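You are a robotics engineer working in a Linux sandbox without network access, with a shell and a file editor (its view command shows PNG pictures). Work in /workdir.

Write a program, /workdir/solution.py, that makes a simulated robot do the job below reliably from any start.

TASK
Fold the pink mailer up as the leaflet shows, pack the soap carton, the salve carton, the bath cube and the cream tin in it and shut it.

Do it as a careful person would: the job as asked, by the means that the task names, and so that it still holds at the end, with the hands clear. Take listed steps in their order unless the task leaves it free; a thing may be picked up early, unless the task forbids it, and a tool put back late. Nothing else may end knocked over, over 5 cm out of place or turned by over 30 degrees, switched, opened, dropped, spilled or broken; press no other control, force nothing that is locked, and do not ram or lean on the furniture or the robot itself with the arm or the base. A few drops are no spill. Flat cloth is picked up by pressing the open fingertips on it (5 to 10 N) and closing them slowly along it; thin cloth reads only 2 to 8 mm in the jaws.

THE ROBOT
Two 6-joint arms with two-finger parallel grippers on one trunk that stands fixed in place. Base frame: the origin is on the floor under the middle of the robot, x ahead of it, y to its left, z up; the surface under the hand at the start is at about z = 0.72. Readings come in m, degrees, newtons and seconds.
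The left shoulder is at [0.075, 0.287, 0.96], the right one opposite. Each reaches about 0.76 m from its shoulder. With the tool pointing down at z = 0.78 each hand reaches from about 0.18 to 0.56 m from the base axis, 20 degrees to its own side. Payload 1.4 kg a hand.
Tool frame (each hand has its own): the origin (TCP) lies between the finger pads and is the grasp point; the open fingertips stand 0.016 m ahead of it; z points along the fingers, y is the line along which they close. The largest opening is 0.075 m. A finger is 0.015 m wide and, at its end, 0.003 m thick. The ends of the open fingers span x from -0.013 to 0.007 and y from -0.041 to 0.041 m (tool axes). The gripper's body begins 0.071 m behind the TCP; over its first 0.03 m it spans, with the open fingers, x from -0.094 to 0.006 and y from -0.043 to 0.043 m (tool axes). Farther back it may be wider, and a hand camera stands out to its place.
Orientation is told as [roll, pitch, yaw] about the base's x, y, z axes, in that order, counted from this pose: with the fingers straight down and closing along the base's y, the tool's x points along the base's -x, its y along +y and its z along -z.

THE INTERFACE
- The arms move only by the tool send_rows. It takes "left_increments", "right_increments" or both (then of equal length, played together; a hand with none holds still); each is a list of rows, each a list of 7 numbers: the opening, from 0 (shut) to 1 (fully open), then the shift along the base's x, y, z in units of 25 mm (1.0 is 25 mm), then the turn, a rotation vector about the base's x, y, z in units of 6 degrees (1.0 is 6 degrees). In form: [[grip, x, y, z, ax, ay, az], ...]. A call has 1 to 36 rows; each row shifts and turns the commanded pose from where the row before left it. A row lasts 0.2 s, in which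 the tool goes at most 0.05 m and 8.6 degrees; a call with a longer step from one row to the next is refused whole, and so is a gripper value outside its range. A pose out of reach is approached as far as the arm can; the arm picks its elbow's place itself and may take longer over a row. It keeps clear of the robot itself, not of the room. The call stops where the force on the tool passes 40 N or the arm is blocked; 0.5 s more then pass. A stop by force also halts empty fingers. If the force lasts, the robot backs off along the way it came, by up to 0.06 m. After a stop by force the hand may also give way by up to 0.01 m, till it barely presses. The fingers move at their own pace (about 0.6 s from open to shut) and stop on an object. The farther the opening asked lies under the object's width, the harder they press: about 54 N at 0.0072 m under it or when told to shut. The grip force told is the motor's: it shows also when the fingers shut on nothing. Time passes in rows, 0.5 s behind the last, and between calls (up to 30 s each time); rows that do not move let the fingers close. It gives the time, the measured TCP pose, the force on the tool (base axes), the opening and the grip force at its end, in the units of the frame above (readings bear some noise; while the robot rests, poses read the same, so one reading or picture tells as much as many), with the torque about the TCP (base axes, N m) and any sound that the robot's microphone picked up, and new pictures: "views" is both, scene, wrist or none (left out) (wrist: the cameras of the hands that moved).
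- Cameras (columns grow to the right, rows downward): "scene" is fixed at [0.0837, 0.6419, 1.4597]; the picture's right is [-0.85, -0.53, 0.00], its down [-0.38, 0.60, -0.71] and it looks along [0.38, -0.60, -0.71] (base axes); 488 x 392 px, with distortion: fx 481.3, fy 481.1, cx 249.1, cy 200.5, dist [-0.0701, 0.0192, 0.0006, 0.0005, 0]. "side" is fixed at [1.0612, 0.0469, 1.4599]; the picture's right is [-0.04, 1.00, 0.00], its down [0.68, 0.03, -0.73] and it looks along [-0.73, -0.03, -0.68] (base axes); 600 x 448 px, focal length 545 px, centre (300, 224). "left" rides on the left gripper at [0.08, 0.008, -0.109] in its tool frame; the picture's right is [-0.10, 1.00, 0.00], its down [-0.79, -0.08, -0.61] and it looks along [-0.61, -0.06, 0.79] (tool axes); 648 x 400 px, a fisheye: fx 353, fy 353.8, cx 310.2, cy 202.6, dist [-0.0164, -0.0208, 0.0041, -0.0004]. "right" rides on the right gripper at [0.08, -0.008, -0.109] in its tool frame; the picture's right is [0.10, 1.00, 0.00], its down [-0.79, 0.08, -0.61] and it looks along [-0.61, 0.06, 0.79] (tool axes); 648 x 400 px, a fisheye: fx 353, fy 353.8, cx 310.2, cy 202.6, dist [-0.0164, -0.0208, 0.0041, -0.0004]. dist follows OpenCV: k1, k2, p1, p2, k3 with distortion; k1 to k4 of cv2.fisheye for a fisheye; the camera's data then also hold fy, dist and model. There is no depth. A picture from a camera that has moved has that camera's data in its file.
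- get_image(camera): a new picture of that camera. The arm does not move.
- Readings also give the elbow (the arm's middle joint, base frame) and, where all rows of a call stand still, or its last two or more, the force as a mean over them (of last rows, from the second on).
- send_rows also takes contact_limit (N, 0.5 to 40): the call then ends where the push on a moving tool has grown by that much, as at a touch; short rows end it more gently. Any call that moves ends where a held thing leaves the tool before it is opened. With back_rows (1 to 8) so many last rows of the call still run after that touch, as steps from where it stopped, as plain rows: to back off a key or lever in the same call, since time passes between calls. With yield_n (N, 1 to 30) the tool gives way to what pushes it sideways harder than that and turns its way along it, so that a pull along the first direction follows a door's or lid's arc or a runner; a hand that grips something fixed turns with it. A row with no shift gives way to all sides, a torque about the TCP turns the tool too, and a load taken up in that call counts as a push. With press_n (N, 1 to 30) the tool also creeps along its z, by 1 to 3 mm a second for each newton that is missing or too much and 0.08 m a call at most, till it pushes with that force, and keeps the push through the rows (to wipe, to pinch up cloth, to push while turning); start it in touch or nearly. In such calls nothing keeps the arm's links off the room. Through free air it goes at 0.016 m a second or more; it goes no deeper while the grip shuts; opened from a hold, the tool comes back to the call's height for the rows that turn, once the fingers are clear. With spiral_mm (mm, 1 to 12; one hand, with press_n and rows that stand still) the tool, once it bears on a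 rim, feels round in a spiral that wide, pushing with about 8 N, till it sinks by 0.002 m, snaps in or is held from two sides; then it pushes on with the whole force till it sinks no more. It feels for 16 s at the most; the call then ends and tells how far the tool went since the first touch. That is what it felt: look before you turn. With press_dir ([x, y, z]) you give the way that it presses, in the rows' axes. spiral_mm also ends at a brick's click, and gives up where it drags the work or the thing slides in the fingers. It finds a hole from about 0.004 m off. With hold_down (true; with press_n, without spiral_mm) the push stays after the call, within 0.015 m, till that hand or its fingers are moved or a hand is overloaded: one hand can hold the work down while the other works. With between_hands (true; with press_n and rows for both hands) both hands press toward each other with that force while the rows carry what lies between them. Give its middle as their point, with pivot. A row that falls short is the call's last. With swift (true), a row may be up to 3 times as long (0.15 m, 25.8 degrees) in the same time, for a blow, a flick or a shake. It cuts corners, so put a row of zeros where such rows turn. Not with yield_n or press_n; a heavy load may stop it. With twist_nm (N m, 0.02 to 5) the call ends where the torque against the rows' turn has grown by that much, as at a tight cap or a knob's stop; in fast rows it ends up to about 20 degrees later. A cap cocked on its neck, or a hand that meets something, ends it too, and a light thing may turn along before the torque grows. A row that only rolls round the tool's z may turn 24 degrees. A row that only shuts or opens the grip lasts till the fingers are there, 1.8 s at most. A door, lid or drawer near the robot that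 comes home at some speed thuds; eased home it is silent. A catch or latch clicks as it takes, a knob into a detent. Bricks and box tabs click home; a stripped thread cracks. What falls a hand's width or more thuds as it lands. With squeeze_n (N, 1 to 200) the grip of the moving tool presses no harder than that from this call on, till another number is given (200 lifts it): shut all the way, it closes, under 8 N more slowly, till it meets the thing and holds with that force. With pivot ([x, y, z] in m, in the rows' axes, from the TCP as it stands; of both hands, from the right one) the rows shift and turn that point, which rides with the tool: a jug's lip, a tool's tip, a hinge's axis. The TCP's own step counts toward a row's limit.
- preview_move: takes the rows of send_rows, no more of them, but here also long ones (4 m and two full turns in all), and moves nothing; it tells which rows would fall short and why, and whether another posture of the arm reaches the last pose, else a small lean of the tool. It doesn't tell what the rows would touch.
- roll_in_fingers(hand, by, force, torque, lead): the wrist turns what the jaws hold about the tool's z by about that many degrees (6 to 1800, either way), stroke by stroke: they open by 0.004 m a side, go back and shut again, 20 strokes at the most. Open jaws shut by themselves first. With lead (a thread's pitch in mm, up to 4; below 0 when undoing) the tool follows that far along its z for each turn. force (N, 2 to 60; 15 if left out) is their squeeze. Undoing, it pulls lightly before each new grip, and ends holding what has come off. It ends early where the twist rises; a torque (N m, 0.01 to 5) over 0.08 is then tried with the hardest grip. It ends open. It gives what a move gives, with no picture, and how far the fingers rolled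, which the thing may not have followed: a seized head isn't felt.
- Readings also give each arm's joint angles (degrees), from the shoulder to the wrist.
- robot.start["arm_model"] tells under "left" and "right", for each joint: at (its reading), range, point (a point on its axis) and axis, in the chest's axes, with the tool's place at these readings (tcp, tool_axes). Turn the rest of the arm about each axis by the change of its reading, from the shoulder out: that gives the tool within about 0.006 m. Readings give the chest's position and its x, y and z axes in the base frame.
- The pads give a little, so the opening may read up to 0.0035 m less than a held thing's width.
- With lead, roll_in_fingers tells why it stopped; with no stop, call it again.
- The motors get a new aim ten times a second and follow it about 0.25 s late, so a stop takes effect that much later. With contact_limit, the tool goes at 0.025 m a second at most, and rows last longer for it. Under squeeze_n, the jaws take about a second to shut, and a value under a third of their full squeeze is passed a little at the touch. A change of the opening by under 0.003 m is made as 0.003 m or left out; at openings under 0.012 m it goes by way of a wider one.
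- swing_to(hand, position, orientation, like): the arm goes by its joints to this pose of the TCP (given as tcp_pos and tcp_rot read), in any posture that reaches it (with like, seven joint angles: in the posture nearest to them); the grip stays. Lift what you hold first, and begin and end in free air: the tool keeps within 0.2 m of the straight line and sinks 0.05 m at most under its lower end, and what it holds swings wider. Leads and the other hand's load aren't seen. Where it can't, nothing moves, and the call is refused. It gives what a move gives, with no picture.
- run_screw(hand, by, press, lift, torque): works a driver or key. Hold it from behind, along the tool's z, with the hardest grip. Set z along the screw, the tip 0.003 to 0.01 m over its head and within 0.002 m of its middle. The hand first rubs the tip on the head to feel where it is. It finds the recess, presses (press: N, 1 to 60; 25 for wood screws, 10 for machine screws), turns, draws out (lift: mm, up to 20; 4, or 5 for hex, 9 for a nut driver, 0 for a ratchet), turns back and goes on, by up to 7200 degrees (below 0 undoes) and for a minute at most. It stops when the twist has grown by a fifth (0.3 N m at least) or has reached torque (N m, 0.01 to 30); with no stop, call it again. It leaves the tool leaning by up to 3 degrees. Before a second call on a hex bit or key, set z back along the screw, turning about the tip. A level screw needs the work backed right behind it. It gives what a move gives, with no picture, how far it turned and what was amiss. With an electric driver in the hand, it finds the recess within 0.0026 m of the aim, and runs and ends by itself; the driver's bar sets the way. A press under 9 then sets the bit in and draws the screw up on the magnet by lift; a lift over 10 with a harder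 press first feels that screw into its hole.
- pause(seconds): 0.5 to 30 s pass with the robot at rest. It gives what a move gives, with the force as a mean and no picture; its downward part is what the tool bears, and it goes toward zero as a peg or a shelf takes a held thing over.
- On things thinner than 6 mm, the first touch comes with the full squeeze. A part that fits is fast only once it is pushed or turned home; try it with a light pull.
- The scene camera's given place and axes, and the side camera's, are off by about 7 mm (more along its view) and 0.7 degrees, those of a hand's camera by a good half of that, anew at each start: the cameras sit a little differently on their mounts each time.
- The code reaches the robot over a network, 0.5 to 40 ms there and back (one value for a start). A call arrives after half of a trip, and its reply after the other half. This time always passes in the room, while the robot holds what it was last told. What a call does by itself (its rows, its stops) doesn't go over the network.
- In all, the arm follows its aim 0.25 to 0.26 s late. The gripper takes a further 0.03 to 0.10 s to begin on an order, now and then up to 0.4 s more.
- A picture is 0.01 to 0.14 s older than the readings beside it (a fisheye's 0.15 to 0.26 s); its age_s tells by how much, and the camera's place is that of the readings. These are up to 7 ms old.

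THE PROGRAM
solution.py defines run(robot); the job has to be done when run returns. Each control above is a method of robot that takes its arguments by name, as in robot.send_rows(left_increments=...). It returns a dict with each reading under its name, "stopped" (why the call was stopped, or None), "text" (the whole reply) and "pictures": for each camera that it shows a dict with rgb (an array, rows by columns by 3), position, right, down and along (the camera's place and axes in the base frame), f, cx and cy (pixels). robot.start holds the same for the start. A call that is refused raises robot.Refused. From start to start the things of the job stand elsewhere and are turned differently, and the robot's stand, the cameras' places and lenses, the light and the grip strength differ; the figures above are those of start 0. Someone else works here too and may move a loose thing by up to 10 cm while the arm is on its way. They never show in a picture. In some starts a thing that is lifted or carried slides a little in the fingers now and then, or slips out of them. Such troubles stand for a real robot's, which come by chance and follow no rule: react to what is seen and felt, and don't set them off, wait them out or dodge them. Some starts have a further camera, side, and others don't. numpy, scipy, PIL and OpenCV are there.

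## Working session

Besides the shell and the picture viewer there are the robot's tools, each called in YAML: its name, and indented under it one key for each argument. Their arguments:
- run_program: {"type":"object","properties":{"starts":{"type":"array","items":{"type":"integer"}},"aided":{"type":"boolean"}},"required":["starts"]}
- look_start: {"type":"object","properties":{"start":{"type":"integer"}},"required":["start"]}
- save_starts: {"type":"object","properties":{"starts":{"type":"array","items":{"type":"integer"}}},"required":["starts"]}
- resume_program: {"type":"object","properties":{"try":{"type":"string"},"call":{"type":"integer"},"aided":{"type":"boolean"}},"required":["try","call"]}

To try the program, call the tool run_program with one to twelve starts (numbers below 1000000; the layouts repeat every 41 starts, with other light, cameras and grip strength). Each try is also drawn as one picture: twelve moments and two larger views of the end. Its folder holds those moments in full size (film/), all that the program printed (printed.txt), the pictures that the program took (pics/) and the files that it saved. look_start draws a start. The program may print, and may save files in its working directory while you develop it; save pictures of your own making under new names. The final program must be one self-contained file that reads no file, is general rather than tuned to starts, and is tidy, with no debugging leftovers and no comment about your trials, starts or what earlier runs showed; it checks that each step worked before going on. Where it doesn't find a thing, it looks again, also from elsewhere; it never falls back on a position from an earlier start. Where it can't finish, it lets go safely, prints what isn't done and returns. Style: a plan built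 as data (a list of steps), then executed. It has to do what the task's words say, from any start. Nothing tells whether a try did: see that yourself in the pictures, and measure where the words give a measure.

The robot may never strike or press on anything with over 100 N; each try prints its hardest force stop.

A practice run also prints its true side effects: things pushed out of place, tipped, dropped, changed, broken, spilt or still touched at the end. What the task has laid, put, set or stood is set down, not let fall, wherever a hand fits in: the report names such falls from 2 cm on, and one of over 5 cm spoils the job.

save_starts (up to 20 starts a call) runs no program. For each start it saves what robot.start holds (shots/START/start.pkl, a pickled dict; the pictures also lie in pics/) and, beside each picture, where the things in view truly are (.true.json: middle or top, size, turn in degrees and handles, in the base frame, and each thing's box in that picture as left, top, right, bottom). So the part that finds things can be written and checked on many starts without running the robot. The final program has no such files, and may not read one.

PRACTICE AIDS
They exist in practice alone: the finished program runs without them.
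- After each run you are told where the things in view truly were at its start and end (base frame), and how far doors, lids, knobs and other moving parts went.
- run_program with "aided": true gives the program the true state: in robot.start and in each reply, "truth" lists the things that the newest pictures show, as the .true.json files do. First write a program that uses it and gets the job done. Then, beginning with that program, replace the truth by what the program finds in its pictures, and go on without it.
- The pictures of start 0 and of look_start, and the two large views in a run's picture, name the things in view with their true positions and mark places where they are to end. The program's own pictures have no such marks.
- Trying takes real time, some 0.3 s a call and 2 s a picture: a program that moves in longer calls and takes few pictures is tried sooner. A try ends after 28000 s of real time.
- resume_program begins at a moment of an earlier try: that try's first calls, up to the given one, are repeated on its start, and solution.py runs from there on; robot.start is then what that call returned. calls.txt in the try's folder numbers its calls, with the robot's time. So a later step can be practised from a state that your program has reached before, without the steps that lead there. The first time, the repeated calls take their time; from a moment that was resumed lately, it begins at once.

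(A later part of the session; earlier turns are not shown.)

```bash
cd /workdir/dev; sed -n 1,200p lab.py
```

```text
# development harness round Body
from body import *
from model import *
import pickle,time,copy
np.set_printoptions(precision=1,suppress=True,linewidth=170)
def mo(yaw=0,lu=0,lv=0): return turn([-lv,lu,0])@turn(Z*(90+yaw))@DOWN
def at(p,R,tip=(0,0,0)): return frame(R,np.asarray(p,float)-R@np.asarray(tip,float))
def push(F,R,tip): return np.r_[F,np.cross(R@np.asarray(tip,float),F)/1000]
def short(k):
    k=k[12:];side='R' if k.startswith('right') else 'L' if k.startswith('left') else ''
    k=k.split(' ',1)[1] if side else k
    return {'wall top':'top','lid wing':'wing','tuck flap':'tuck'}.get(k,k.replace(' wall',''))+side
class Dry:
    def __init__(s,B): s.start={'t':0}
    def get_image(s,**k): raise RuntimeError('dry')
    def send_rows(s,**k): return dict(stopped=None,t=0,left_grasp_force=0,right_grasp_force=0)
class Lab(Body):
    def __init__(s,robot,start='37',resume=None):
        s.log=[];s.truth={};s.n=0;s.t0=time.time();s.A={};s.dry=robot is None
        if s.dry:
            robot=Dry(s)
            if not resume: robot.start=pickle.load(open(f'/workdir/runs/004_start{start}/log.pkl','rb'))[0]
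        if resume:
            s.log=pickle.load(open(f'/workdir/runs/{resume[0]}/log.pkl','rb'))[:resume[1]+1];s.n=resume[1]
            s.robot=robot;s.hands=copy.deepcopy(s.log[-1]['hands']);s.M=s.log[-1]['M'];s.A=dict(s.log[-1].get('A',{}));s.left,s.right=s.hands.values();s.reply=robot.start
            for h in s.hands.values(): h.force=np.r_[h.force,0,0,0][:6]
            return
        Body.__init__(s,robot);c=pickle.load(open('/workdir/dev/cal.pkl','rb'))
        for n,h in s.hands.items(): h.set_errors(c[start,n]);h.goal=h.pose
        s.note(robot.start);s.M=s.where();s.keep(robot.start)
    def note(s,r):
        for t in r.get('truth',[]) or []: s.truth[t['name']]=t
    def where(s):
        m=s.truth['pink mailer'];return frame(turn(Z*m['yaw']),[m['centre'][0]*1000,m['centre'][1]*1000,0])
    def keep(s,r): s.log.append(dict(r,hands=copy.deepcopy(s.hands),M=s.M,A=dict(s.A)))
    def take(s,r):
        if s.dry:
            for h in s.hands.values(): h.joints=h.wanted;h.width=h.opening
            s.reply=r;return
        Body.take(s,r);s.n+=1;s.note(r);s.keep(r)
    def save(s):
        if s.dry: return
        pickle.dump(s.log,open('log.pkl','wb'));print('real',round(time.time()-s.t0),'sim',s.reply['t'])
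    def look(s,c):
        r=s.robot.get_image(camera=c);s.note(r);s.n+=1;s.keep(r);return r['pictures'][c]
    s=1
    @property
    def own(s): return s.right if s.s>0 else s.left
    @property
    def oth(s): return s.left if s.s>0 else s.right
    def W(s,P): return s.M@np.diag([s.s,1,1,1])@P@np.diag([1,s.s,1,1])
    def go(s,tag='',say=True,**k):
        paths={};S=s.M[:3,:3]@np.diag([s.s,1,1])
        for n,h in (('own',s.own),('oth',s.oth)):
            if n in k:
                paths[h]=[]
                for w in k.pop(n):
                    w=(w if isinstance(w,tuple) else (w,))+(None,None)
                    paths[h].append((None if w[0] is None else s.W(w[0]),w[1],None if w[2] is None else (np.r_[w[2],0,0,0][:6].reshape(2,3)@S.T*[[1],[s.s]]).ravel()))
        try: r=s.move(paths,**k)
        except Trouble as e:
            print('TROUBLE',e);s.save();raise
        if say and not s.dry: print(s.n,tag,*[f"{h.name[0]} {s.at(h)[:3,3]} off {S.T@(h.pose-h.goal)[:3,3]} w {h.width:.1f}" for h in paths],*[])
        for x in r:
            if not x.startswith(('left','right','chest')) and x not in ('t','text','stopped','truth','pictures'): print('  !!',s.n,x,r[x])
        return r
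    def at(s,h): return np.diag([s.s,1,1,1])@inverse(s.M)@h.pose@np.diag([1,s.s,1,1])
    def ang(s,*cams,adopt=False):
        if s.dry: return
        s.truth={}
        for c in cams or ('side',): s.look(c)
        m=s.truth.get('pink mailer');o=''
        if m:
            D=inverse(s.M)@s.where();o=f"at {D[:2,3]} {turn_of(D[:3,:3])[2]:.0f} z{m['centre'][2]} t{m['tilt']}"
            if adopt: s.M=s.where();s.log[-1]['M']=s.M
        new={short(k):t['now'] for k,t in s.truth.items() if 'now' in t}
        print('   ',s.n,o,{k:v for k,v in new.items() if abs(v-s.A.get(k,0))>=1.5});s.A.update(new);s.log[-1]['A']=dict(s.A)
    def travel(s,h,pose,w=None):
        w=h.opening if w is None else w
        way=s.find_way(h,s.W(pose),w,Mailer(s.M,s.A).points())
        return s.move({h:[(p,w) for p in way]},speed=40)
    def clear(s,tag='',**A):
        s.A.update(A)
        if s.dry:
            from off import report
            print(tag,report(s.M,s.A,**{n:(inverse(s.M)@h.goal,h.opening) for n,h in s.hands.items()}),'lead',[round(np.linalg.norm((h.aim-h.arm.chain(h.wanted)[0])[:3,3])) for h in s.hands.values()])
def flip(B,h,edge,out,O0,span,roll,F=22,lift=2,N=10,toe=5,say=True):
    """edge: point on the card's edge; out: outward direction; O0: upright hand closing along out; span: anchor to edge"""
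    out=np.asarray(out,float);s=np.sign(O0[:,1]@out);ax=np.cross(out,Z)
    I=lambda w:(0,-s*w/2,0);U=lambda w:(0,s*w/2,0);n=h.name;key='own' if h is B.own else 'oth'
    p=np.asarray(edge,float)-span*out+[0,0,2.7];w=min(75,span+13);O=turn(ax*-math.degrees(2.7/span))@O0
    go=lambda path,**k:B.go(**{key:path},say=False,**k)
    f=lambda t:say and not B.dry and print(B.n,t,carry(B.at(h),I(h.width)).round(1),carry(B.at(h),U(h.width)).round(1),'w',round(h.width,1),B.reply[n+'_grasp_force'],end=' ')
    P=at(p,O,I(span));load=lambda a,b,O=O:push([0,0,-a],O,I(span))+push([0,0,-b],O,U(span))
    B.travel(h,frame(origin=Z*30)@P,w)
    go([frame(origin=Z*8)@P,P,(None,None,load(4,4))],speed=6,wait=1);f('set')
    go([(None,span)],wait=3);f('shut')
    go([(None,None,load(F,toe))],wait=1);f('load')
    go([(None,span-8)],wait=4,squeeze_n=N);f('grip')
    path=[(None,None,load(F,toe/2)),(None,None,load(F,0))]
    for a in (0,2,5,*np.linspace(9,roll,4)):
        O=turn(ax*a)@O0;path.append((at(p,O,I(span)),None,load(F,-lift*min(1,a/5),O)))
    go(path,wait=2);f('top')
    if say: B.ang(n)
    go([(None,min(75,span+14),load(F*.8,0,O)),(at(p+4*out,O,I(span)),None,[0,0,0]),at(p+4*out+[0,0,45],O0,I(span))],squeeze_n=200)
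def drag(B,h,x,y,yaw,O=None,p=(0,25,3),F=22,w=73):
    goal=frame(turn(Z*yaw),[x,y,0]);O=mo(0) if O is None else O;P=at(p,O)
    B.travel(h,at(np.add(p,[0,0,30]),O),w);a=B.W(P);b=goal@inverse(B.M)@a
    f=np.r_[0,0,-F,0,0,0];d=(b-a)[:3,3];t=turn_of(b[:3,:3]@a[:3,:3].T)[2]
    v=unit(np.r_[d[:2],np.radians(t)*60]);g=f+0.29*(F+1.8)*np.r_[v[0],v[1],0,0,0,v[2]*.06]
    B.move({h:[a,(None,None,f)]},speed=8);B.move({h:[(None,None,g),b,(None,None,f),(None,None,f*0),frame(origin=Z*35)@b]},speed=10)
    B.M=goal;B.ang(h.name,adopt=True)
def natural(h,p,lean=None):
    d=(np.asarray(p,float)-h.arm.points[0])[:2];lean=np.clip((np.linalg.norm(d)-400)/4,0,30) if lean is None else lean
    return frame(turn(Z*math.degrees(math.atan2(d[1],d[0])))@turn(-Y*lean)@DOWN,p)
def drag2(B,x,y,yaw,u=130,v=0,F=7,say=True):
    goal=frame(turn(Z*yaw),[x,y,0]);pts={B.right:[u,v,3],B.left:[-u,v,3]};paths={}
    for h,p in pts.items():
        a=carry(B.M,p);way=B.find_way(h,natural(h,a+Z*30),0,Mailer(B.M,B.A).points());B.move({h:[(q,0) for q in way]},speed=40)
    for h,p in pts.items():
        P=[carry(blend(B.M,goal,s),p) for s in np.linspace(0,1,7)];f=np.r_[0,0,-F,0,0,0]
        g=lambda a,b:f+np.r_[unit(b-a)*.29*(F+.9)*min(1,np.linalg.norm(b-a)/1),0,0,0]
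        paths[h]=[natural(h,P[0]),(None,None,f),(None,None,g(P[0],P[1]))]+[(natural(h,b),None,g(a,b)) for a,b in zip(P,P[1:])]+[(None,None,f),(None,None,f*0),natural(h,P[-1]+Z*30)]
    B.move(paths,speed=9);B.M=goal
    if say: B.ang('side',adopt=True)
MIR=lambda P:np.diag([-1,1,1,1])@P@np.diag([1,-1,1,1])
def slack(B,h,T,w,t):
    m=h.margin(T)
    if m<4: return m-30
    s=h.shape(T,w);d=np.linalg.norm(s[:,:3]-T[:3,3],axis=1);k=d>14;scale=np.clip(d[k]/80,.25,1)
    return min(((t.query(s[k,:3])[0]-1.5-s[k,3])/scale).min(),((s[k,2]-s[k,3])/scale).min(),trunk_gap(s)-15,m)
def drag3(B,x,y,yaw,F=7,say=True):
    goal=frame(turn(Z*yaw),[x,y,0]);paths={};up=frame(origin=Z*30);pts={}
    Ms=[blend(B.M,goal,s) for s in (0,.5,1)];ts=[cKDTree(Mailer(M,B.A).points()) for M in Ms]
    for h in (B.right,B.left):
        opts=[at([140,v,3],mo(a,lu,lv)) for v in (0,-25,25) for a in (-90,-60,0,30,60,90) for lu in (0,15) for lv in (0,-15,-30)]
        opts=[P if h is B.right else MIR(P) for P in opts]
        pts[h]=max(opts,key=lambda P:min(20,*(slack(B,h,M@P,0,t) for M,t in zip(Ms,ts))))
    for h,p in pts.items():
        way=B.find_way(h,up@B.M@p,0,Mailer(B.M,B.A).points());B.move({h:[(q,0) for q in way]},speed=40)
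    for h,p in pts.items():
        Q=[blend(B.M,goal,s)@p for s in np.linspace(0,1,7)];f=np.r_[0,0,-F,0,0,0]
        g=lambda a,b:f+np.r_[unit((b-a)[:3,3])*.29*(F+.9)*min(1,np.linalg.norm((b-a)[:3,3])),0,0,0]
        paths[h]=[Q[0],(None,None,f),(None,None,g(Q[0],Q[1]))]+[(b,None,g(a,b)) for a,b in zip(Q,Q[1:])]+[(None,None,f)]
    B.move(paths,speed=9,wait=1);B.M=goal
    if not B.dry: print(B.n,'drag',*[f'{(h.pose-h.goal)[:3,3]} {h.felt}' for h in paths])
    B.move({h:[(None,None,f*0),up@h.goal] for h in paths},speed=15)
    if say: B.ang('side',adopt=True)
def hold(B,p,O,F=14):
    B.travel(B.oth,at(np.add(p,[0,0,25]),O),0);B.go(oth=[at(p,O),(None,None,[0,0,-F])],speed=8,say=False)
def unhold(B,d=(0,0,30)): B.go(oth=[(None,None,[0,0,0]),frame(origin=d)@B.at(B.oth)],say=False)
def on(ang,name,p): return carry(panel_poses(ang)[name],p)
def dry(B,tag='',**A):
    B.clear(tag,**({(k if B.s>0 else k[:-1]+{'R':'L','L':'R'}.get(k[-1],k[-1])).replace('_',' '):v for k,v in A.items()} if B.dry else {}))

def E(wall,phi,om,sg,l=24,r=42,w=0,rel=0):
    s=1 if wall=='back' else -1;n=wall+' earR'
    return panel_poses({wall:phi,n:om})[n]@at([95+l,s*(54+r),0 if w else 1.35],turn(Y*-rel)@turn(Z*s*sg)@mo(0,90,0),(0,-w/2,0))
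def pinch_ear(B,wall,sg,om,phi=0,holder=None):
    s=1 if wall=='back' else -1;n=wall+'_earR';cam=B.own.name
    w=36;tip=(0,-w/2,0);O=turn(Z*s*10)@mo(0,52,0);P=panel_poses({wall:phi})[wall]
    B.travel(B.own,P@at([160,s*88,14],O,tip),w)
    if holder: hold(B,*holder)
    dry(B)
    B.go('in',own=[P@at([150,s*87,5.5],O,tip),P@at([135,s*85,5.5],O,tip)],speed=6);dry(B)
    B.go('up',own=[E(wall,phi,a,g,38,36,w,rel) for a,rel,g in ((30,15,sg*.45),(45,10,sg*.7),(om,4,sg))]+[E(wall,phi,om,sg,w=w)],speed=6);dry(B,**{n:om})
    B.go('shut',own=[(E(wall,phi,om,sg,w=w*k),w*k) for k in (.75,.5,.25,0)],wait=3);B.ang(cam)
def sweep(B,wall,keys,F=.8):
    s=1 if wall=='back' else -1;n=wall+' earR';phi=B.A[wall];path=[]
    for om,l,r,d,O in keys:
        P=panel_poses({wall:phi,n:om})[n];path.append((at(carry(P,[95+l,s*(54+r),-d]),O),0,P[:3,2]*F*(om>10)))
    B.travel(B.own,path[0][0],0);dry(B)
    if B.dry:
        for k,p in zip(keys[1:],path[1:]): B.go(own=[p]);dry(B,k[0],**{n.replace(' ','_'):k[0]})
    else: B.go('sweep',own=path[1:],speed=8,wait=1);B.ang(B.own.name)
    return path
def chain(o,t,i,s=45,v=0,d=0): return on({'outerR':o,'topR':t,'innerR':i},'innerR',[163+s,v,-d])
def session(*resume,**k):
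    def deco(f):
        def run(robot):
            B=Lab(robot,resume=(f'{resume[0]:03d}_start{k.get("start","37")}',resume[1]) if resume else None,**k)
            try: f(B)
            except Trouble as e: print('TROUBLE',B.n,e)
            finally: B.save()
        return run
    return deco
BK=[(0,66,22,10,mo(0,40,-30)),(0,44,18,7,mo(0,45,-25)),(45,42,16,6,mo(0,40,-30)),(90,42,16,4,mo(0,30,-40)),(125,42,16,5,mo(0,25,-42)),(160,42,16,5,mo(0,10,-45))]
FK=[(0,66,22,14,mo(0,35,-12)),(0,44,18,10,mo(0,35,-12)),(45,42,16,6,mo(0,38,-20)),(90,42,16,4,mo(0,38,-20)),(125,42,16,6,mo(0,35,-15)),(160,42,16,7,mo(0,28,-6))]
def ears(B):
    for wall,K in (('back',BK),('front',FK)):
        p=sweep(B,wall,K)
        B.go(own=[(p[-2][0],0,[0,0,0]),p[-3][0],frame(origin=[25,0,0])@p[-3][0],frame(origin=[50,0,25])@p[-3][0]],speed=12,say=False);B.ang(B.own.name);dry(B,**{wall+'_earR':81})
def fork_raise(B,holder):
    w=36;tip=(0,-w/2,0);O=mo(0,50,-8);v=0
    B.travel(B.own,at([235,v,14],O,tip),w);dry(B)
    if holder: hold(B,*holder)
    B.go('in',own=[at([225,v,5],O,tip),at([212,v,5],O,tip)],speed=6);dry(B)
    B.go('raise',own=[at(chain(o,t,t,44,v),O,tip) for o,t,O in ((6,10,mo(0,50,-8)),(25,11,mo(0,50,-10)),(50,10,mo(0,45,-15)),(75,10,mo(0,40,-20)),(90,14,mo(0,35,-25)))],speed=8);B.ang(B.own.name)
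    B.go('off',own=[at(chain(70,10,10,44,v),mo(0,35,-25),tip),at(chain(40,9,9,44,v),mo(0,45,-15),tip),at(chain(40,9,9,75,v,10),mo(0,45,-15),tip)],speed=10);dry(B,outerR=42)
def roll(B,o0=40,N=40):
```

```bash
cd /workdir/dev; sed -n 200,400p lab.py
```

```text
def roll(B,o0=40,N=40):
    w=60;v=0;lv=-30;tip=lambda w:(0,w/2,0)
    B.travel(B.own,at(chain(o0,1,16,42,v,16),mo(0,42,-20),tip(w)),w);dry(B)
    path=[]
    for o,t,i,lu,w,d,f in ((o0+2,1,17,42,60,3,0),(68,8,22,35,60,3,0),(80,20,35,35,60,2,0),(80,40,48,18,60,1,1),(80,55,60,12,60,0,1.5),(82,68,72,6,54,0,1.5),(85,80,80,0,40,0,1)):
        P=panel_poses({'outerR':o,'topR':t,'innerR':i})['innerR']
        path.append((at(chain(o,t,i,42,v,d),mo(0,lu,lv),tip(w)),w,P[:3,2]*f))
    B.go('roll',own=path,speed=7);B.ang(B.own.name)
    B.go('shut',own=[(at([96,v,17],mo(0,0,lv)),0,[0,0,0])],wait=5,squeeze_n=N);B.ang(B.own.name)
    B.go('open',own=[(at([96,v,16],mo(0,0,lv)),12),(at([96,v,16.5],mo(0,0,lv)),24)],wait=2,squeeze_n=200);B.ang(B.own.name);dry(B,outerR=90,topR=90,innerR=90)
    O=mo(0,0,lv);B.go(own=[at([96,-25,75],O),(at([95,-15,75],O),0)],speed=12,say=False)
    B.go('press',own=[at([94.5,-10,62],O),(None,None,[0,0,-16])],wait=2,speed=5)
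    B.go(own=[(None,None,[0,0,0]),at([96,-25,85],O)],say=False);B.ang(B.own.name)
def clasp(B,F=6,v=-12):
    O=mo(0,0,-28);B.travel(B.oth,at([-95,v-20,80],O),30)
    B.go(oth=[at([-95,v,40],O),(at([-95,v,39],O),0)],wait=3,speed=10,squeeze_n=20,say=False);B.go(oth=[(None,None,[0,0,-F])],say=False)
def unclasp(B,v=-12):
    O=mo(0,0,-28);B.go(oth=[(None,None,[0,0,0]),(at([-95,v,40],O),30),at([-95,v-22,82],O)],squeeze_n=200,say=False,speed=12)
def gather(B,F=13):
    O=mo(-90,44,0);tip=(-22,0,-18);f=push([0,0,-F],O,tip);B.s*=-1
    B.travel(B.own,at([99,0,78],O,tip),74)
    B.go('on',own=[at([99,0,60],O,tip),(None,None,f)],speed=6,wait=1,say=False)
    B.go('gather',own=[(at([98,0,56],O,tip),48,f),(at([97,0,49],O,tip),22,f)],speed=1.2,wait=1);B.ang(B.own.name);B.s*=-1
    B.A.update(front=89,back=90)
def ungather(B):
    B.s*=-1;B.go(own=[(None,None,[0,0,0]),frame(origin=[10,0,35])@B.at(B.own)],say=False);B.s*=-1
def roll(B,o0=40,N=200):
    w=60;v=-18;lv=-22;tip=lambda w:(0,w/2,0)
    B.travel(B.own,at(chain(o0,1,16,42,v,16),mo(0,42,-20),tip(w)),w);dry(B)
    path=[]
    for o,t,i,lu,w,d,f in ((o0+2,1,17,42,60,3,0),(68,8,22,35,60,3,0),(80,20,35,35,60,2,0),(80,40,48,18,60,1,1),(80,55,60,12,60,0,1.5),(82,68,72,6,54,0,1.5)):
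        P=panel_poses({'outerR':o,'topR':t,'innerR':i})['innerR']
        path.append((at(chain(o,t,i,42,v,d),mo(0,lu,lv),tip(w)),w,P[:3,2]*f))
        if B.dry: B.go(own=path[-1:]);dry(B,t,outerR=o,topR=t,innerR=i)
    B.go('roll',own=path[-1 if B.dry else 0:]+[(at([93,v,14],mo(0,0,lv)),44,[1.5,0,-2]),(at([89,v,7],mo(0,0,lv)),36,[1.5,0,-2.5])],speed=7,wait=1);B.ang(B.own.name);dry(B,outerR=90,topR=95,innerR=60)
    B.go('shut',own=[(at([92,v,7],mo(0,0,lv)),18,[0,0,-1]),(at([95,v,7.5],mo(0,3,lv)),0,[0,0,0])],wait=3,speed=1.5,squeeze_n=N);B.ang(B.own.name)
    for k in range(3):
        if B.own.width<11.5: break
        B.go('wiggle',own=[at([95,v,7.5],mo(0,a,lv)) for a in (8,-4,8,0)],wait=1,speed=3);B.ang(B.own.name)
    if B.own.width>11.5: raise Trouble('not shut')
    B.go('open',own=[(at([95,v,7],mo(0,0,lv)),12),(at([95,v,7.5],mo(0,0,lv)),24)],wait=2,squeeze_n=200);B.ang(B.own.name);dry(B,outerR=90,topR=90,innerR=90)
    O=mo(0,0,lv);B.go(own=[at([96,v-12,75],O),(at([95,v,75],O),0)],speed=12,say=False)
    B.go('press',own=[at([94,v,62],O),(None,None,[0,0,-16])],wait=2,speed=5)
    B.go(own=[(None,None,[0,0,0]),at([96,v-10,85],O)],say=False);B.ang(B.own.name)
def roll(B,o0=40):
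    w=60;v=-18;lv=-22;tip=lambda w:(0,w/2,0);O=mo(0,0,lv);n=B.own.name;S='R' if B.s>0 else 'L'
    B.A.update({'outer'+S:o0,'top'+S:1,'inner'+S:16})
    B.travel(B.own,at(chain(o0,1,16,42,v,16),mo(0,42,-20),tip(w)),w);dry(B)
    path=[]
    for o,t,i,lu,w,d,f in ((o0+2,1,17,42,60,3,0),(68,8,22,35,60,3,0),(80,20,35,35,60,2,0),(80,40,48,18,60,1,1),(80,55,60,12,60,0,1.5),(82,68,72,6,54,0,1.5)):
        P=panel_poses({'outerR':o,'topR':t,'innerR':i})['innerR']
        path.append((at(chain(o,t,i,42,v,d),mo(0,lu,lv),tip(w)),w,P[:3,2]*f))
    B.go('roll',own=path+[(at([93,v,14],O),44,[1.5,0,-2]),(at([89,v,8],O),36,[1.5,0,-2.5])],speed=7,wait=1);B.ang(n);dry(B,outerR=90,topR=95,innerR=60)
    B.go('shut',own=[(at([92,v,8.5],O),18,[0,0,-1]),(at([95,v,9],mo(0,3,lv)),0,[0,0,0])],wait=3,speed=1.5,squeeze_n=200)
    for k in range(3):
        if B.own.width<11.5: break
        B.go('wiggle',own=[at([95,v,9],mo(0,a,lv)) for a in (8,-4,8,0)],wait=1,speed=3);B.ang(n)
    if B.own.width>11.5: raise Trouble('not shut')
    w=B.own.width-.6
    B.go('ease',own=[(at([95,v,9.3],O),13)],wait=1,say=False);B.go('light',own=[(at([95,v,9],O),w)],wait=3);print(B.reply[n+'_grasp_force'])
    for f in (10,17,24):
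        r=B.go(f'f{f}',own=[(at([94,v,8-f/8],O),None,[0,0,-f])],wait=2)
        if 'heard' in r: break
    B.go('open',own=[(at([95,v,6],O),None,[0,0,0]),(at([95,v,7.5],O),24)],wait=1);B.ang(n);dry(B,outerR=90,topR=90,innerR=90)
    seat(B)
def seat(B):
    v=-18;O=mo(0,0,-22);B.go(own=[at([96,v-12,75],O),(at([95,v,75],O),0)],speed=12,say=False)
    B.go('press',own=[at([94,v,62],O),(None,None,[0,0,-18])],wait=2,speed=5)
    B.go(own=[(None,None,[0,0,0]),at([96,v-10,85],O)],say=False);B.ang(B.own.name)
PACK={'soap carton':(42,20,180,-43,4,-8,28),'bath cube':(36,22,90,38,24,-8,37),'cream tin':(44,19,15,41,-19,0,22),'salve carton':(22,20,180,-1,4,-8,28)}
def pack(B,name,t):
    wd,ht,step,u,v,dv,lean=PACK[name];c=1000*np.array(t['centre'][:2]);h=B.left if c[1]>0 else B.right
    G=at([0,dv,ht-9],mo(0,0,-lean));w=min(75,wd+18);tr=cKDTree(Mailer(B.M,B.A).points())
    opts=[frame(turn(Z*(t['yaw']+90+k)),[*c,0])@G for k in range(0,360,step)]
    P=max(opts,key=lambda P:min(h.margin(P),40,*([trunk_gap(h.shape(P,w))] if h.margin(P)>0 else [])));up=lambda P,z:frame(origin=Z*z)@P
    T=B.M@frame(origin=[u,v,2.7])@G;mv=lambda *p,**k:B.move({h:list(p)},**k);pts=Mailer(B.M,B.A).points()
    mv(*[(p,w) for p in B.find_way(h,up(P,45),w,pts)],speed=40)
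    mv(P,speed=8,wait=1);mv((up(P,-.2),0),wait=5,squeeze_n=8);print(B.n,name,h.name,round(h.margin(P)),h.width,B.reply[h.name+'_grasp_force'],(h.pose-P)[:3,3])
    mv(up(P,70),speed=12);A=frame(origin=B.M[:3,:3]@[0,-12,72])@T
    mv(*[(p,0) for p in B.find_way(h,A,0,pts)],speed=30)
    mv(up(T,25),T,speed=8,wait=1);print(B.n,(inverse(B.M)@h.pose)[:3,3]-(inverse(B.M)@T)[:3,3]);B.clear()
    mv((up(T,.2),wd+4),wait=2,squeeze_n=200);mv(up(T,25),A,speed=12);B.ang(h.name)
    for k,t in B.truth.items():
        if k in PACK: print('   ',k,carry(inverse(B.M),1000*np.array(t['centre'])-[0,0,720]),t['yaw'],t['tilt'])
    mv(*[(p,None) for p in B.find_way(h,natural(h,[330,-h.side*230,130]),h.opening,pts)],speed=40)
def LID(lam): return about([0,54,59.05],X*lam)
def lid_hold(B,lam=15):
    """own hand pinches its flat wing and the lid, then tips the lid"""
    O=mo(90,68,0);B.travel(B.own,at([155,54,112],O),34);dry(B)
    B.go('in',own=[at([66,54,94],O)],speed=10);dry(B)
    B.go('shut',own=[(at([65,54,94],O),0)],wait=4,squeeze_n=40)
    B.go('tip',own=[LID(lam)@at([65,54,94],O)],speed=5);dry(B,lid=lam)
def lid_drop(B,lam=0):
    P=B.at(B.own) if not B.dry else np.diag([B.s,1,1,1])@inverse(B.M)@B.own.goal@np.diag([1,B.s,1,1])
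    B.go('drop',own=[(P,34,[0,0,0]),P@frame(origin=[0,0,-25]),frame(origin=[70,0,15])@P@frame(origin=[0,0,-25])],speed=10,squeeze_n=200)
def crease_tuck(B,lam=15,u=45,yaw=90):
    w=42;O=mo(yaw,0,0);s=np.sign(O[1,1]);tip=lambda w:(0,-s*w/2,0);L=LID(lam)
    K=((38,8,0,0),(35,-14,22,0),(19,-33,60,0),(0,-38,90,0),(-24,-36,124,0))
    P=[L@at([u,54+b,163.5+a],mo(yaw,0,lv),tip(w)) for a,b,_,lv in K]
    B.travel(B.own,frame(origin=[0,0,22])@P[0],w)
    if B.dry:
        for p,k in zip(P,K): B.go(own=[p]);dry(B,k[2],tuck=k[2])
    else: B.go('sweep',own=P,speed=7,wait=1);B.ang('side')
    B.go('pinch',own=[(L@at([u,54-6,163.5-26],O),0)],speed=3,wait=4,squeeze_n=25);B.ang('side');dry(B,tuck=170)
    B.go('off',own=[(L@at([u,54-28,163.5-16],O),70),L@at([u,54-28,163.5+20],O)],speed=6,squeeze_n=200);dry(B,tuck=97);B.ang('side')
def crease_wing(B,lam=5,z=101,lean=68):
    w=42;O=mo(90,lean,0);s=np.sign(O[1,1]);tip=lambda w:(0,-s*w/2,0);L=LID(lam)
    K=((34,8,0),(31,-13,22),(17,-30,60),(0,-35,90),(-22,-33,124))
    P=[L@at([87+a,54+b,z],O,tip(w)) for a,b,_ in K]
    B.travel(B.own,frame(origin=[22,0,0])@P[0],w)
    if B.dry:
        for p,k in zip(P,K): B.go(own=[p]);dry(B,k[2],wingR=k[2])
    else: B.go('sweep',own=P,speed=7,wait=1);B.ang('side')
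    B.go('pinch',own=[(L@at([63,54-3,z],O),0)],speed=3,wait=4,squeeze_n=40);B.ang('side');dry(B,wingR=175)
def wing_off(B,lam=5,z=101,lean=68):
    O=mo(90,lean,0);L=LID(lam)
    B.go('off',own=[(L@at([70,54-28,z],O),70),L@at([125,54-28,z],O)],speed=6,squeeze_n=200);dry(B,wingR=97);B.ang('side')
def cur(B,h): return np.diag([B.s,1,1,1])@inverse(B.M)@h.goal@np.diag([1,B.s,1,1])
def track(B,poses,most=9,tol=3,both=False,cam='side',speed=7,tries=3,tag='trk'):
    S=B.M[:3,:3]@np.diag([B.s,1,1]);hs=dict(own=B.own,**(dict(oth=B.oth) if both else {}))
    F={k:S.T@h.force[:3] for k,h in hs.items()}
    for i,P in enumerate(poses):
        P=P if isinstance(P,tuple) else (P,None)
        for t in range(tries):
            B.go(own=[(*P,F['own'])],**(dict(oth=[(None,None,F['oth'])]) if both else {}),speed=speed,say=False)
            if B.dry: break
            e={k:S.T@(h.pose-h.goal)[:3,3] for k,h in hs.items()}
            print(B.n,tag,i,*[f'{e[k]} F{F[k]}' for k in hs])
            for k,h in hs.items():
                f=F[k]+.9*S.T@h.lacking();F[k]=f*min(1,most/(np.linalg.norm(f)+1e-9))
            if max(map(np.linalg.norm,e.values()))<tol: break
        if cam: B.ang(cam)
def crease_tuck(B,lam=15,u=45,yaw=90):
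    w=42;O=mo(yaw,0,0);s=np.sign(O[1,1]);tip=lambda w:(0,-s*w/2,0);L=LID(lam)
    K=[(40,15)]+[(41*math.cos(a)+4*math.sin(a),-41*math.sin(a)+4*math.cos(a)) for a in np.radians([15,35,60,85,105,122])]
    P=[L@at([u,54+b,163.5+a],O,tip(w)) for a,b in K]
    B.travel(B.own,frame(origin=[0,0,22])@P[0],w);B.go(own=P[:1],say=False)
    track(B,P[1:],tol=5)
def crease_wing(B,lam=5,z=112,lean=72):
    w=42;O=mo(90,lean,0);s=np.sign(O[1,1]);tip=lambda w:(0,-s*w/2,0);L=LID(lam)
    K=[(38,18)]+[(39*math.cos(a)+4*math.sin(a),-39*math.sin(a)+4*math.cos(a)) for a in np.radians([15,35,60,85,105,122])]
    P=[L@at([87+a,54+b,z],O,tip(w)) for a,b in K]
    B.travel(B.own,frame(origin=[22,0,0])@P[0],w);B.go(own=P[:1],say=False)
    track(B,P[1:],tol=5)
def crease_wing(B,lam=5,z=112,lean=72,cam=None):
    w=42;O=mo(90,lean,0);s=np.sign(O[1,1]);tip=lambda w:(0,-s*w/2,0);L=LID(lam)
    K=[(38,18)]+[(39*math.cos(a)+4*math.sin(a),-39*math.sin(a)+4*math.cos(a)) for a in np.radians([15,35,60,85,105,122])]
    P=[L@at([87+a,54+b,z],O,tip(w)) for a,b in K]
    B.travel(B.own,frame(origin=[22,0,0])@P[0],w);B.go(own=P[:1],say=False)
    track(B,P[1:],tol=5,cam=cam);dry(B,wingR=122)
def pinch_wing(B,lam=5,z=108,lean=72):
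    B.go('pinch',own=[(LID(lam)@at([66,54-3,z],mo(90,lean,0)),0,[0,0,0])],speed=3,wait=4,squeeze_n=40);B.ang('side');dry(B,wingR=175)
def wing_off(B,lam=5,z=108,lean=72):
    O=mo(90,lean,0);L=LID(lam)
    B.go('off',own=[(L@at([70,54-28,z],O),74,[0,0,0]),L@at([125,54-28,z],O)],speed=5,squeeze_n=200);dry(B,wingR=97);B.ang('side')
def wedge(lam,tau,d=24,u=35,w=None,lean=None):
    a=(180-tau)/2;w=2*d*math.sin(math.radians(a))+2.7 if w is None else w
    O=mo(90,0,-(lam-a if lean is None else lean));s=np.sign(O[1,1])
    return at(carry(LID(lam),[u,55.35,163.5-d]),O,(0,s*w/2,0)),w
def shut(B):
    hold(B,[-95,-15,62],mo(0,-42,-12),10);dry(B)
    P,w=wedge(-2,93,14,w=72,lean=8);B.travel(B.own,frame(origin=[0,0,25])@P,w);B.go(own=[P],say=False);dry(B,lid=0)
    for k in ((15,93,16,35,72,10),(32,93,20,35,72,10),(48,93,24,35,60,10),(48,125),(60,125),(73,125),(73,125,24,35,72,30),(82,95,24,35,72,20),(91,90,24,35,72,15)):
        track(B,[wedge(*k)],tol=4,tries=2,most=12);dry(B,k[0],lid=k[0],tuck=k[1])
def wedge(lam,tau,lean,l=24,u=25,w=None):
    """front tip on the tuck at l from the corner"""
    a=180-tau;rho=lam-lean;depth=l*math.cos(math.radians(a-rho))
    if w is None: w=depth*(math.tan(math.radians(rho))+math.tan(math.radians(a-rho)))+3
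    O=mo(90,0,-lean);s=np.sign(O[1,1]);p=on(dict(back=90,lid=lam,tuck=tau),'tuck',[u,216.2+l,0])
    return at(p,O,(0,-s*w/2,0)),w
def shut(B,lam=4,u=25):
    P,w=wedge(lam,85,8,w=44,u=u);B.travel(B.own,frame(origin=[0,0,20])@P,w);B.go(own=[P],say=False);dry(B,lid=lam)
    for k,F in (((lam+3,120,8,24,u,44),[0,0,-4]),((lam+8,125,9,24,u),[0,-.5,-5]),((25,125,14,24,u),[0,-1,-5]),((45,125,25,24,u),[0,0,-5]),((62,125,36,24,u),[0,0,-5]),((74,125,45,24,u),[0,0,-4])):
        B.go(str(k),own=[(*wedge(*k),F)],speed=6);B.ang('side');dry(B,k[0],lid=k[0],tuck=k[1])
def on_lid(lam,lean,d=24,u=25,w=72):
    O=mo(90,0,-lean);s=np.sign(O[1,1]);return at(carry(LID(lam),[u,55.35,163.5-d]),O,(0,s*w/2,0)),w
def wing_off(B,lam=5,z=108,lean=72):
    O=mo(90,lean,0);L=LID(lam)
    B.go('off',own=[(L@at([72,54-10,z],O),28,[0,0,0]),(L@at([88,54-12,z],O),36),L@at([130,54-12,z],O)],speed=5,squeeze_n=200);dry(B,wingR=97);B.ang('side')
def tuck_in(B,lam=15,u=35):
    w=44;O=mo(90,0,-5);s=np.sign(O[1,1]);tip=lambda w:(0,-s*w/2,0);L=LID(lam)
    K=[(40,15)]+[(r*math.cos(a)+3*math.sin(a),-r*math.sin(a)+3*math.cos(a)) for r,a in zip((41,41,41,39,35),np.radians([15,35,60,85,105]))]
    P=[L@at([u,54+b,163.5+a],mo(90,0,-2+(40-a)/8),tip(w)) for a,b in K]
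    B.travel(B.own,frame(origin=[0,0,22])@P[0],w);B.go(own=P[:1],say=False)
    track(B,P[1:],tol=5,cam=None);B.ang('side');dry(B,tuck=105)
    B.go('wedge',own=[(*wedge(lam,118,10,28,u),[0,0,-5])],speed=4,wait=1);B.ang('side');dry(B,tuck=118)
def carry_lid(B,u=35):
    for k,F in (((28,120,16,28,u),[0,-1,-5]),((45,122,25,28,u),[0,0,-4]),((60,122,33,28,u),[0,0,-3]),((70,122,40,28,u),[0,0,-3])):
        B.go(str(k),own=[(*wedge(*k),F)],speed=6);B.ang('side');dry(B,k[0],lid=k[0],tuck=k[1])
def backstop(B):
    O=mo(0,-48,5);B.travel(B.oth,at([-25,85,45],O),0);B.go('stop',oth=[at([-10,70,32],O),at([-8,62,32],O)],speed=6);dry(B)
def carry_lid(B,u=20):
    for k,F in (((45,122,25,30,u),[0,1.5,-4.5]),((58,122,30,30,u),[0,3,-3.5]),((64,122,33,30,u),[0,3.5,-3]),((70,122,36,30,u),[0,3.5,-3])):
        B.go(str(k),own=[(*wedge(*k),F)],speed=5);B.ang('side');dry(B,k[0],lid=k[0],tuck=k[1])
def press_lid(B,u=20):
    for k,F in (((72,25,26,u,50),[0,0,-3]),((76,15,24,u),[0,0,-4]),((84,12,24,u),[0,0,-5]),((90,10,24,u),[0,0,-12]),((90,10,24,u),[0,0,0]),((60,10,24,u),[0,0,0])):
        B.go(str(k)+str(F),own=[(*on_lid(*k),F)],speed=4,wait=1);B.ang('side');dry(B,k[0],lid=k[0],tuck=95)
```

```bash
cd /workdir/dev; cat off.py fit0.py cal0.py cal1.py mont.py; ls ../runs | tr '\n' ' '
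```

```text
# offline design helpers
from lab import *
_d=pickle.load(open('/workdir/shots/37/start.pkl','rb'))
L,R=Hand('left',_d),Hand('right',_d)
def std(x=380,y=0,yaw=-90): return frame(turn(Z*yaw),[x,y,0])
def panel_gaps(balls,ang,skip=()):
    """balls in the mailer frame -> least distance to each panel"""
    P=panel_poses(ang);o={}
    for n,(_,_,_,ol) in PANELS.items():
        if n in skip: continue
        q=carry(inverse(P[n]),balls[:,:3]);a=np.array(ol,float);b=np.roll(a,-1,0);e=b-a
        t=np.clip(((q[:,None,:2]-a)*e).sum(-1)/((e*e).sum(-1)+1e-9),0,1);d=np.linalg.norm(q[:,None,:2]-a-t[...,None]*e,axis=-1).min(1)
        ins=(((a[:,1]>q[:,1:2])!=(b[:,1]>q[:,1:2]))&(q[:,:1]<a[:,0]+(q[:,1:2]-a[:,1])*e[:,0]/(e[:,1]+1e-12))).sum(1)%2==1
        o[n]=(np.hypot(np.where(ins,0,d),q[:,2]-1.5)-1.5-balls[:,3]).min()
    return o
def report(M,ang,near=12,**hs):
    sh={};out=[]
    for n,(T,w) in hs.items():
        h={'left':L,'right':R}[n];m=h.margin(M@T)
        if m<-50: out.append(f'{n[0]} unreachable');continue
        s=h.shape(M@T,w);sh[n]=s;b=np.c_[carry(inverse(M),s[:,:3]),s[:,3]]
        out.append(f"{n[0]} m{m:.0f} z{(s[:,2]-s[:,3])[40:].min():.0f} bar{trunk_gap(s):.0f} "+' '.join(f'{p}:{g:.0f}' for p,g in panel_gaps(b,ang).items() if g<near))
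    if len(sh)==2: out.append(f'hands {gap(*sh.values()):.0f}')
    return ' | '.join(out)
_dense={n:cloud(i,4.0) for i,n in enumerate(NAMES)}
def tree(ang,skip=()):
    P=panel_poses(ang);return cKDTree(np.concatenate([carry(P[n],_dense[n]) for n in NAMES if n not in skip]))
def score(h,M,T,w,t,tip=(0,0,0),other=None,free=14):
    """least slack (mm) of a hand pose T (mailer frame); near the touching tip less room is asked"""
    m=h.margin(M@T)
    if m<4: return m-30,'reach'
    s=h.shape(M@T,w);b=carry(inverse(M),s[:,:3]);d=np.linalg.norm(b-carry(T,tip),axis=1);k=d>free
    scale=np.clip(d[k]/80,.25,1)
    o={'card':((t.query(b[k])[0]-1.5-s[k,3])/scale).min(),'table':((s[k,2]-s[k,3])/scale).min(),'trunk':trunk_gap(s)+8,'joint':m+4}
    if other is not None: o['arm']=gap(s,other)
    n=min(o,key=o.get);return o[n],n
def search(h,M,keys,yaws=range(-120,121,15),lus=range(-50,61,10),lvs=range(-60,31,10),top=6,other=None,extra=None):
    """keys: (point, opening, tip, angles, skip)"""
    ts=[tree(k[3],k[4] if len(k)>4 else ()) for k in keys];res=[];floor=-5
    for y in yaws:
        best=(floor,None)
        for lu in lus:
            for lv in lvs:
                O=mo(y,lu,lv);v=(99,'',0)
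                for i,(k,t) in enumerate(zip(keys,ts)):
                    v=min(v,(*score(h,M,at(k[0],O,k[2]),k[1],t,k[2],other),i))
                    if v[0]<=best[0]: break
                if v[0]>best[0]: best=(v[0],f'mo({y},{lu},{lv}) {v[0]:.0f} {v[1]}@{v[2]}')
        if best[1]: res.append(best)
    print('; '.join(r[1] for r in sorted(res,reverse=True)[:top]))
def on(ang,name,p): return carry(panel_poses(ang)[name],p)
def crank_pose(wall,phi,om,sg,l=24,r=42):
    s=1 if wall=='back' else -1;n=wall+' earR'
    return panel_poses({wall:phi,n:om})[n]@at([95+l,s*(54+r),1.35],turn(Z*s*sg)@mo(0,90,0))
def crank_plan(M,wall,sg,t=None,l=24,r=42):
    phis=(0,15,30,45,60,75,90,105,120,140);oms=np.arange(-40,81,10);V=np.full((len(phis),len(oms)),-50.)
    for i,phi in enumerate(phis):
        for j,om in enumerate(oms):
            if phi>95 and om>0 or phi==0 and om<50: continue
            T=M@crank_pose(wall,phi,om,sg,l,r);m=R.margin(T)
            if m>0:
                s=R.shape(T,2);m=min(m,(s[:,2]-s[:,3])[40:].min(),trunk_gap(s))
                if t is not None: m=min(m,(t.query(carry(inverse(M),s[:,:3]))[0]-s[:,3]).min())
            V[i,j]=m
    S=np.minimum(V,30);best=[(S[0,j],S[0,j],[j]) for j in range(len(oms))]
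    for i in range(1,len(phis)):
        best=[max(((min(b[0],S[i,j]),b[1]+S[i,j]-(j-k)**2,b[2]+[j]) for k,b in enumerate(best) if abs(j-k)<=3),key=lambda z:z[:2]) for j in range(len(oms))]
    b=max(best,key=lambda z:z[:2]);return b[0],' '.join(f'{p}:{oms[j]}({V[i,j]:.0f})' for i,(p,j) in enumerate(zip(phis,b[2])))
from model import *
import pickle,glob,json
def load(s):
    d=pickle.load(open(f'/workdir/shots/{s}/start.pkl','rb'));T={}
    for f in glob.glob(f'/workdir/shots/{s}/pics/*.true.json'):
        for t in json.load(open(f))['things']: T[t['name']]=t
    return d,T
def mframe(T):
    m=T['pink mailer'];return frame(turn(Z*m['yaw']),[m['centre'][0]*1000,m['centre'][1]*1000,720])
def redness(rgb):
    f=rgb.astype(np.float32)
    return (f[...,0]-f[...,1])/(f[...,0]+f[...,1]+10)
def rect(p,C,ur=(-250,250),vr=(-140,290),z=CARD,res=0.5,img=None):
    U,V=np.meshgrid(np.arange(ur[0],ur[1],res),np.arange(vr[1],vr[0],-res))
    return sample(p['rgb'] if img is None else img,project(p,C,np.stack([U,V,0*U+z],-1)))
def silhouette(p,C,poses):
    m=np.zeros(p['rgb'].shape[:2],np.uint8)
    for i,l in FACES:
        cv2.fillPoly(m,[np.round(project(p,C,carry(poses[NAMES[i]],l))*16).astype(np.int32)],255,shift=4)
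    return m
def fit_flat(p,C,reaches=(40,30,20,12,8,5,4,4)):
    poses=panel_poses({});f=p['rgb'].astype(np.float32)
    red=redness(p['rgb']);diff=f[...,0]-f[...,1];val=f.max(-1)
    for reach in reaches:
        m=silhouette(p,C,poses)
        q=project(p,C,RIM);t=unit(project(p,C,RIM+RIM_ALONG)-q);n=np.c_[t[:,1],-t[:,0]]
        a=sample(m,(q+1.5*n)[None],128)[0];b=sample(m,(q-1.5*n)[None],128)[0]
        n[a>b]*=-1
        far=sample(m,(q+4*n)[None],128)[0]
        ok=(np.minimum(a,b)<60)&(np.maximum(a,b)>200)&(far<30)
        half=np.array([ (project(p,C,RIM*[1,1,0]+[0,0,CARD]-RIM*[0,0,1])-q)[i]@n[i] for i in range(0)])
        other=project(p,C,RIM*[1,1,-1]+[0,0,CARD]); ok&=((other-q)*n).sum(1)<=0
        idx=np.where(ok)[0];q=q[idx];n=n[idx]
        s=np.arange(-reach-3,reach+3.1,.5)
        pts=q[:,None]+s[None,:,None]*n[:,None]
        D=sample(diff,pts,np.nan);V=sample(val,pts,np.nan);Rr=sample(red,pts,np.nan)
        g=D[:,4:-8]-D[:,8:-4]
        good=(Rr[:,:-12]>.09)&(Rr[:,12:]<.04)&(V[:,12:]>70)&(V[:,:-12]>100)
        g=np.where(good,g,0);g=np.nan_to_num(g)
        j=(g/(1+(s[6:-6]/reach)**2)).argmax(1);r=np.arange(len(j));k=g[r,j]>15
        w=np.clip(j[:,None]+np.arange(-3,4),0,g.shape[1]-1);gw=np.maximum(g[r[:,None],w]-.5*g[r,j][:,None],0)
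        off=(gw*s[6:-6][w]).sum(1)/(gw.sum(1)+1e-9)
        idx=idx[k];n=n[k];tgt=q[k]+off[k,None]*n
        if len(idx)<30: return C,0,9
        for it in range(3):
            res=lambda x:((project(p,nudge(x)@C,RIM[idx])-tgt)*n).sum(1)
            r0=res(np.zeros(6));J=np.array([(res(e*.01)-r0)/.01 for e in np.eye(6)]).T
            W=1/(1+(r0/(reach/5))**2)
            H=J.T@(J*W[:,None])+np.diag([1e-3]*3+[.05]*3)*reach
            C=nudge(-np.linalg.solve(H,J.T@(W*r0)))@C
    return C,len(idx),float(np.median(abs(r0)))
if __name__=='__main__':
    acc=0;cnt=0
    for s in range(40):
        d,T=load(s);M=mframe(T)
        for c in ['left','right']:
            p=d['pictures'][c];C0=inverse(M)@camera_pose(p);C,n,e=fit_flat(p,C0)
            E=inverse(C0)@C
            if s<12: print(s,c,n,round(e,2),(M[:3,:3]@(C[:3,3]-C0[:3,3])).round(1),turn_of(M[:3,:3]@C[:3,:3]@C0[:3,:3].T@M[:3,:3].T).round(1))
            if n>150 and e<.6:
                im=rect(p,C,res=.3).astype(np.float32);w=cv2.erode((im.max(-1)>75).astype(np.uint8),np.ones((15,15)))[...,None]
                acc=acc+im*w;cnt=cnt+w.astype(int)
    im=(acc/np.maximum(cnt,1)).astype(np.uint8)[...,::-1].copy()
    np.save('/tmp/avg.npy',im)
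    im=im[:,im.shape[1]//2-100:].copy()
    for n,(_,_,_,o) in PANELS.items():
        o=np.array(o);cv2.polylines(im,[np.round(np.c_[(o[:,0]+30)/.3,(290-o[:,1])/.3]).astype(np.int32)],True,(255,0,0),1)
    cv2.imwrite('/tmp/a.png',im)
from rig import *
from fit0 import *
from scipy.optimize import least_squares
import sys,os
np.set_printoptions(precision=2,suppress=True,linewidth=170)
def data(run):
    if os.path.exists(run+'/fits.pkl'): return pickle.load(open(run+'/fits.pkl','rb'))
    L=pickle.load(open(run+'/log.pkl','rb'));M=mframe({t['name']:t for t in L[0]['truth']});D=[]
    for i,r in enumerate(L):
        for h,p in r['pictures'].items():
            if h in H and i:
                C0=inverse(M)@camera_pose(p);C,n,e=fit_flat(p,C0,(50,40,30,20,12,8,5,4,4))
                D.append(dict(h=h,T=tool_pose(r,h),q=np.array(r[h+'_joint angles']),qp=np.array(L[i-1][h+'_joint angles']),C0=camera_pose(p),C=M@C,n=n,e=e,cmd=r.get('cmd'),F=r[h+'_contact_force']))
    o=(L[0]['arm_model'],M,D);pickle.dump(o,open(run+'/fits.pkl','wb'));return o
def grav(A,q):
    T,P,ax=A.chain(q)
    ms=[(1,(P[1]+P[2])/2,1.47),(2,(P[2]+P[3])/2,.98),(3,P[3]*.5+.5*carry(T,A.centre),.47),(4,carry(T,A.centre),.4),(5,carry(T,[-44,0,-95]),.55),(5,carry(T,[60,0,-110]),.08)]
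    return np.array([sum(ax[j]@np.cross((p-P[j])/1000,[0,0,-9.81*m]) for k,p,m in ms if k>=j) for j in range(6)])
if __name__=='__main__':
  for run in sys.argv[1:]:
    am,M,D=data(run)
    for h in H:
        A=Arm(am[h],np.array([0,0,.96]));d=[x for x in D if x['h']==h and x['e']<.45 and x['n']>110]
        print(run,h,len(d))
        mount=inverse(d[0]['T'])@d[0]['C0']
        for x in d:
            x['j']=A.joints(x['T']);x['g']=grav(A,x['j']);x['s']=np.sign(x['j']-x['qp'][A.moving])
        def res(p,mode):
            o=[]
            for x in d:
                q=x['j']+p[:6]+(mode>0)*p[15:21]*x['g']+(mode>1)*p[21:27]*x['s']+(mode>2)*p[27:33]*np.tanh(x['g']/.1)
                T=A.chain(q)[0];Tt=M@nudge([p[12],p[13],0,0,0,p[14]])@inverse(M)@x['C']@inverse(mount@nudge(p[6:12]))
                o+=[*(Tt[:3,3]-T[:3,3]),*(3*turn_of(Tt[:3,:3]@T[:3,:3].T))]
            return np.r_[o,p[:6]*.2,p[6:9]*.25,p[9:12]*2,p[12:15]*2,p[15:]*.3]
        for mode in range(4):
            s=least_squares(res,np.zeros(33),args=(mode,),loss='soft_l1');r=s.fun[:6*len(d)].reshape(-1,6)
            print(mode,np.sqrt((r**2).mean(0))/[1,1,1,3,3,3],'off',s.x[:6],'cam',s.x[6:12],s.x[12:15]);
            if mode>1:print('    ',s.x[15:21],s.x[21:27],s.x[27:])
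from cal0 import *
out={}
for run in sys.argv[1:]:
    am,M,D=data(run)
    for h in H:
        A=Arm(am[h],np.array([0,0,.96]));d=[x for x in D if x['h']==h and x['e']<.45 and x['n']>110]
        mount=inverse(d[0]['T'])@d[0]['C0']
        for x in d:
            x['j']=A.joints(x['T']);x['g']=grav(A,x['j']);x['s']=np.sign(x['j']-x['qp'][A.moving])
        def res(p,mode):
            o=[]
            for x in d:
                q=x['j']+p[:6]*[0,1,1,1,1,1]+(mode>0)*p[18:24]*x['g']+(mode>1)*p[24:30]*x['s']
                B=frame(origin=A.points[0]);T=B@nudge(p[12:18])@inverse(B)@A.chain(q)[0];Tt=x['C']@inverse(mount@nudge(p[6:12]))
                o+=[*(Tt[:3,3]-T[:3,3]),*(3*turn_of(Tt[:3,:3]@T[:3,:3].T))]
            return np.r_[o,p[:6]*.3,p[6:9]*.3,p[9:12]*2,p[12:15]*.15,p[15:18]*.5,p[18:24]*[1,5,5,1,1,1],p[24:]*2]
        print(run,h)
        for mode in (0,2):
            s=least_squares(res,np.zeros(30),args=(mode,),loss='soft_l1');r=s.fun[:6*len(d)].reshape(-1,6)
            print(mode,np.sqrt((r**2).mean(0))/[1,1,1,3,3,3],'off',s.x[1:6],'cam',s.x[6:12],s.x[12:18]);
            if mode>1:print('    ',s.x[18:24],s.x[24:])
            if mode==0: out[run[-2:],h]=s.x[:18]
        print('   track err by joint rms',np.sqrt(np.mean([(x['j']-A.joints(x['cmd']))**2 for x in d],0)),'xyz',np.sqrt(np.mean([(x['T']-x['cmd'])[:3,3]**2 for x in d],0)),np.mean([(x['T']-x['cmd'])[:3,3] for x in d],0))
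pickle.dump(out,open('cal.pkl','wb'))
import sys,cv2,numpy as np
def mont(files,out,cols,scale=1.0,labels=None):
    ims=[]
    for i,f in enumerate(files):
        im=cv2.imread(f) if isinstance(f,str) else f
        im=cv2.resize(im,None,fx=scale,fy=scale,interpolation=cv2.INTER_AREA if scale<1 else cv2.INTER_CUBIC)
        l=labels[i] if labels else (f.replace('/pics','')[-28:] if isinstance(f,str) else '')
        cv2.putText(im,l,(3,12),0,0.4,(0,255,255),1)
        ims.append(im)
    h=max(i.shape[0] for i in ims);w=max(i.shape[1] for i in ims)
    R=(len(ims)+cols-1)//cols
    M=np.zeros((R*h,cols*w,3),np.uint8)
    for k,i in enumerate(ims): M[k//cols*h:k//cols*h+i.shape[0],k%cols*w:k%cols*w+i.shape[1]]=i
    cv2.imwrite(out,M)
if __name__=='__main__':
    mont(sys.argv[4:],sys.argv[1],int(sys.argv[2]),float(sys.argv[3]))
003_start4 004_start36 004_start37 005_start37 006_start37 007_start37 008_start37 009_start37 010_start37 011_start37 012_start37 013_start37 014_start37 015_start37 016_start37 017_start37 018_start37 019_start37 020_start37 021_start37 022_start37 023_start37 024_start37 025_start37 026_start37 027_start37 028_start37 029_start37 030_start37 031_start37 032_start37 033_start37 034_start37 035_start37 036_start37 037_start37 038_start37 039_start37 040_start37 041_start37 042_start37 043_start37 044_start37 045_start37 046_start37 047_start37 048_start37 049_start37 050_start37 051_start37 052_start37 053_start37 054_start37 055_start37 056_start37 057_start37 058_start37 059_start37 060_start37 061_start37 062_start37 063_start37 064_start37 065_start37 066_start37 067_start37 068_start37 069_start37 070_start37 071_start37 072_start37 073_start37 074_start37 075_start37 076_start37 077_start37 078_start37 079_start37 080_start37 081_start37 082_start37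 083_start37 084_start37 085_start37 
```

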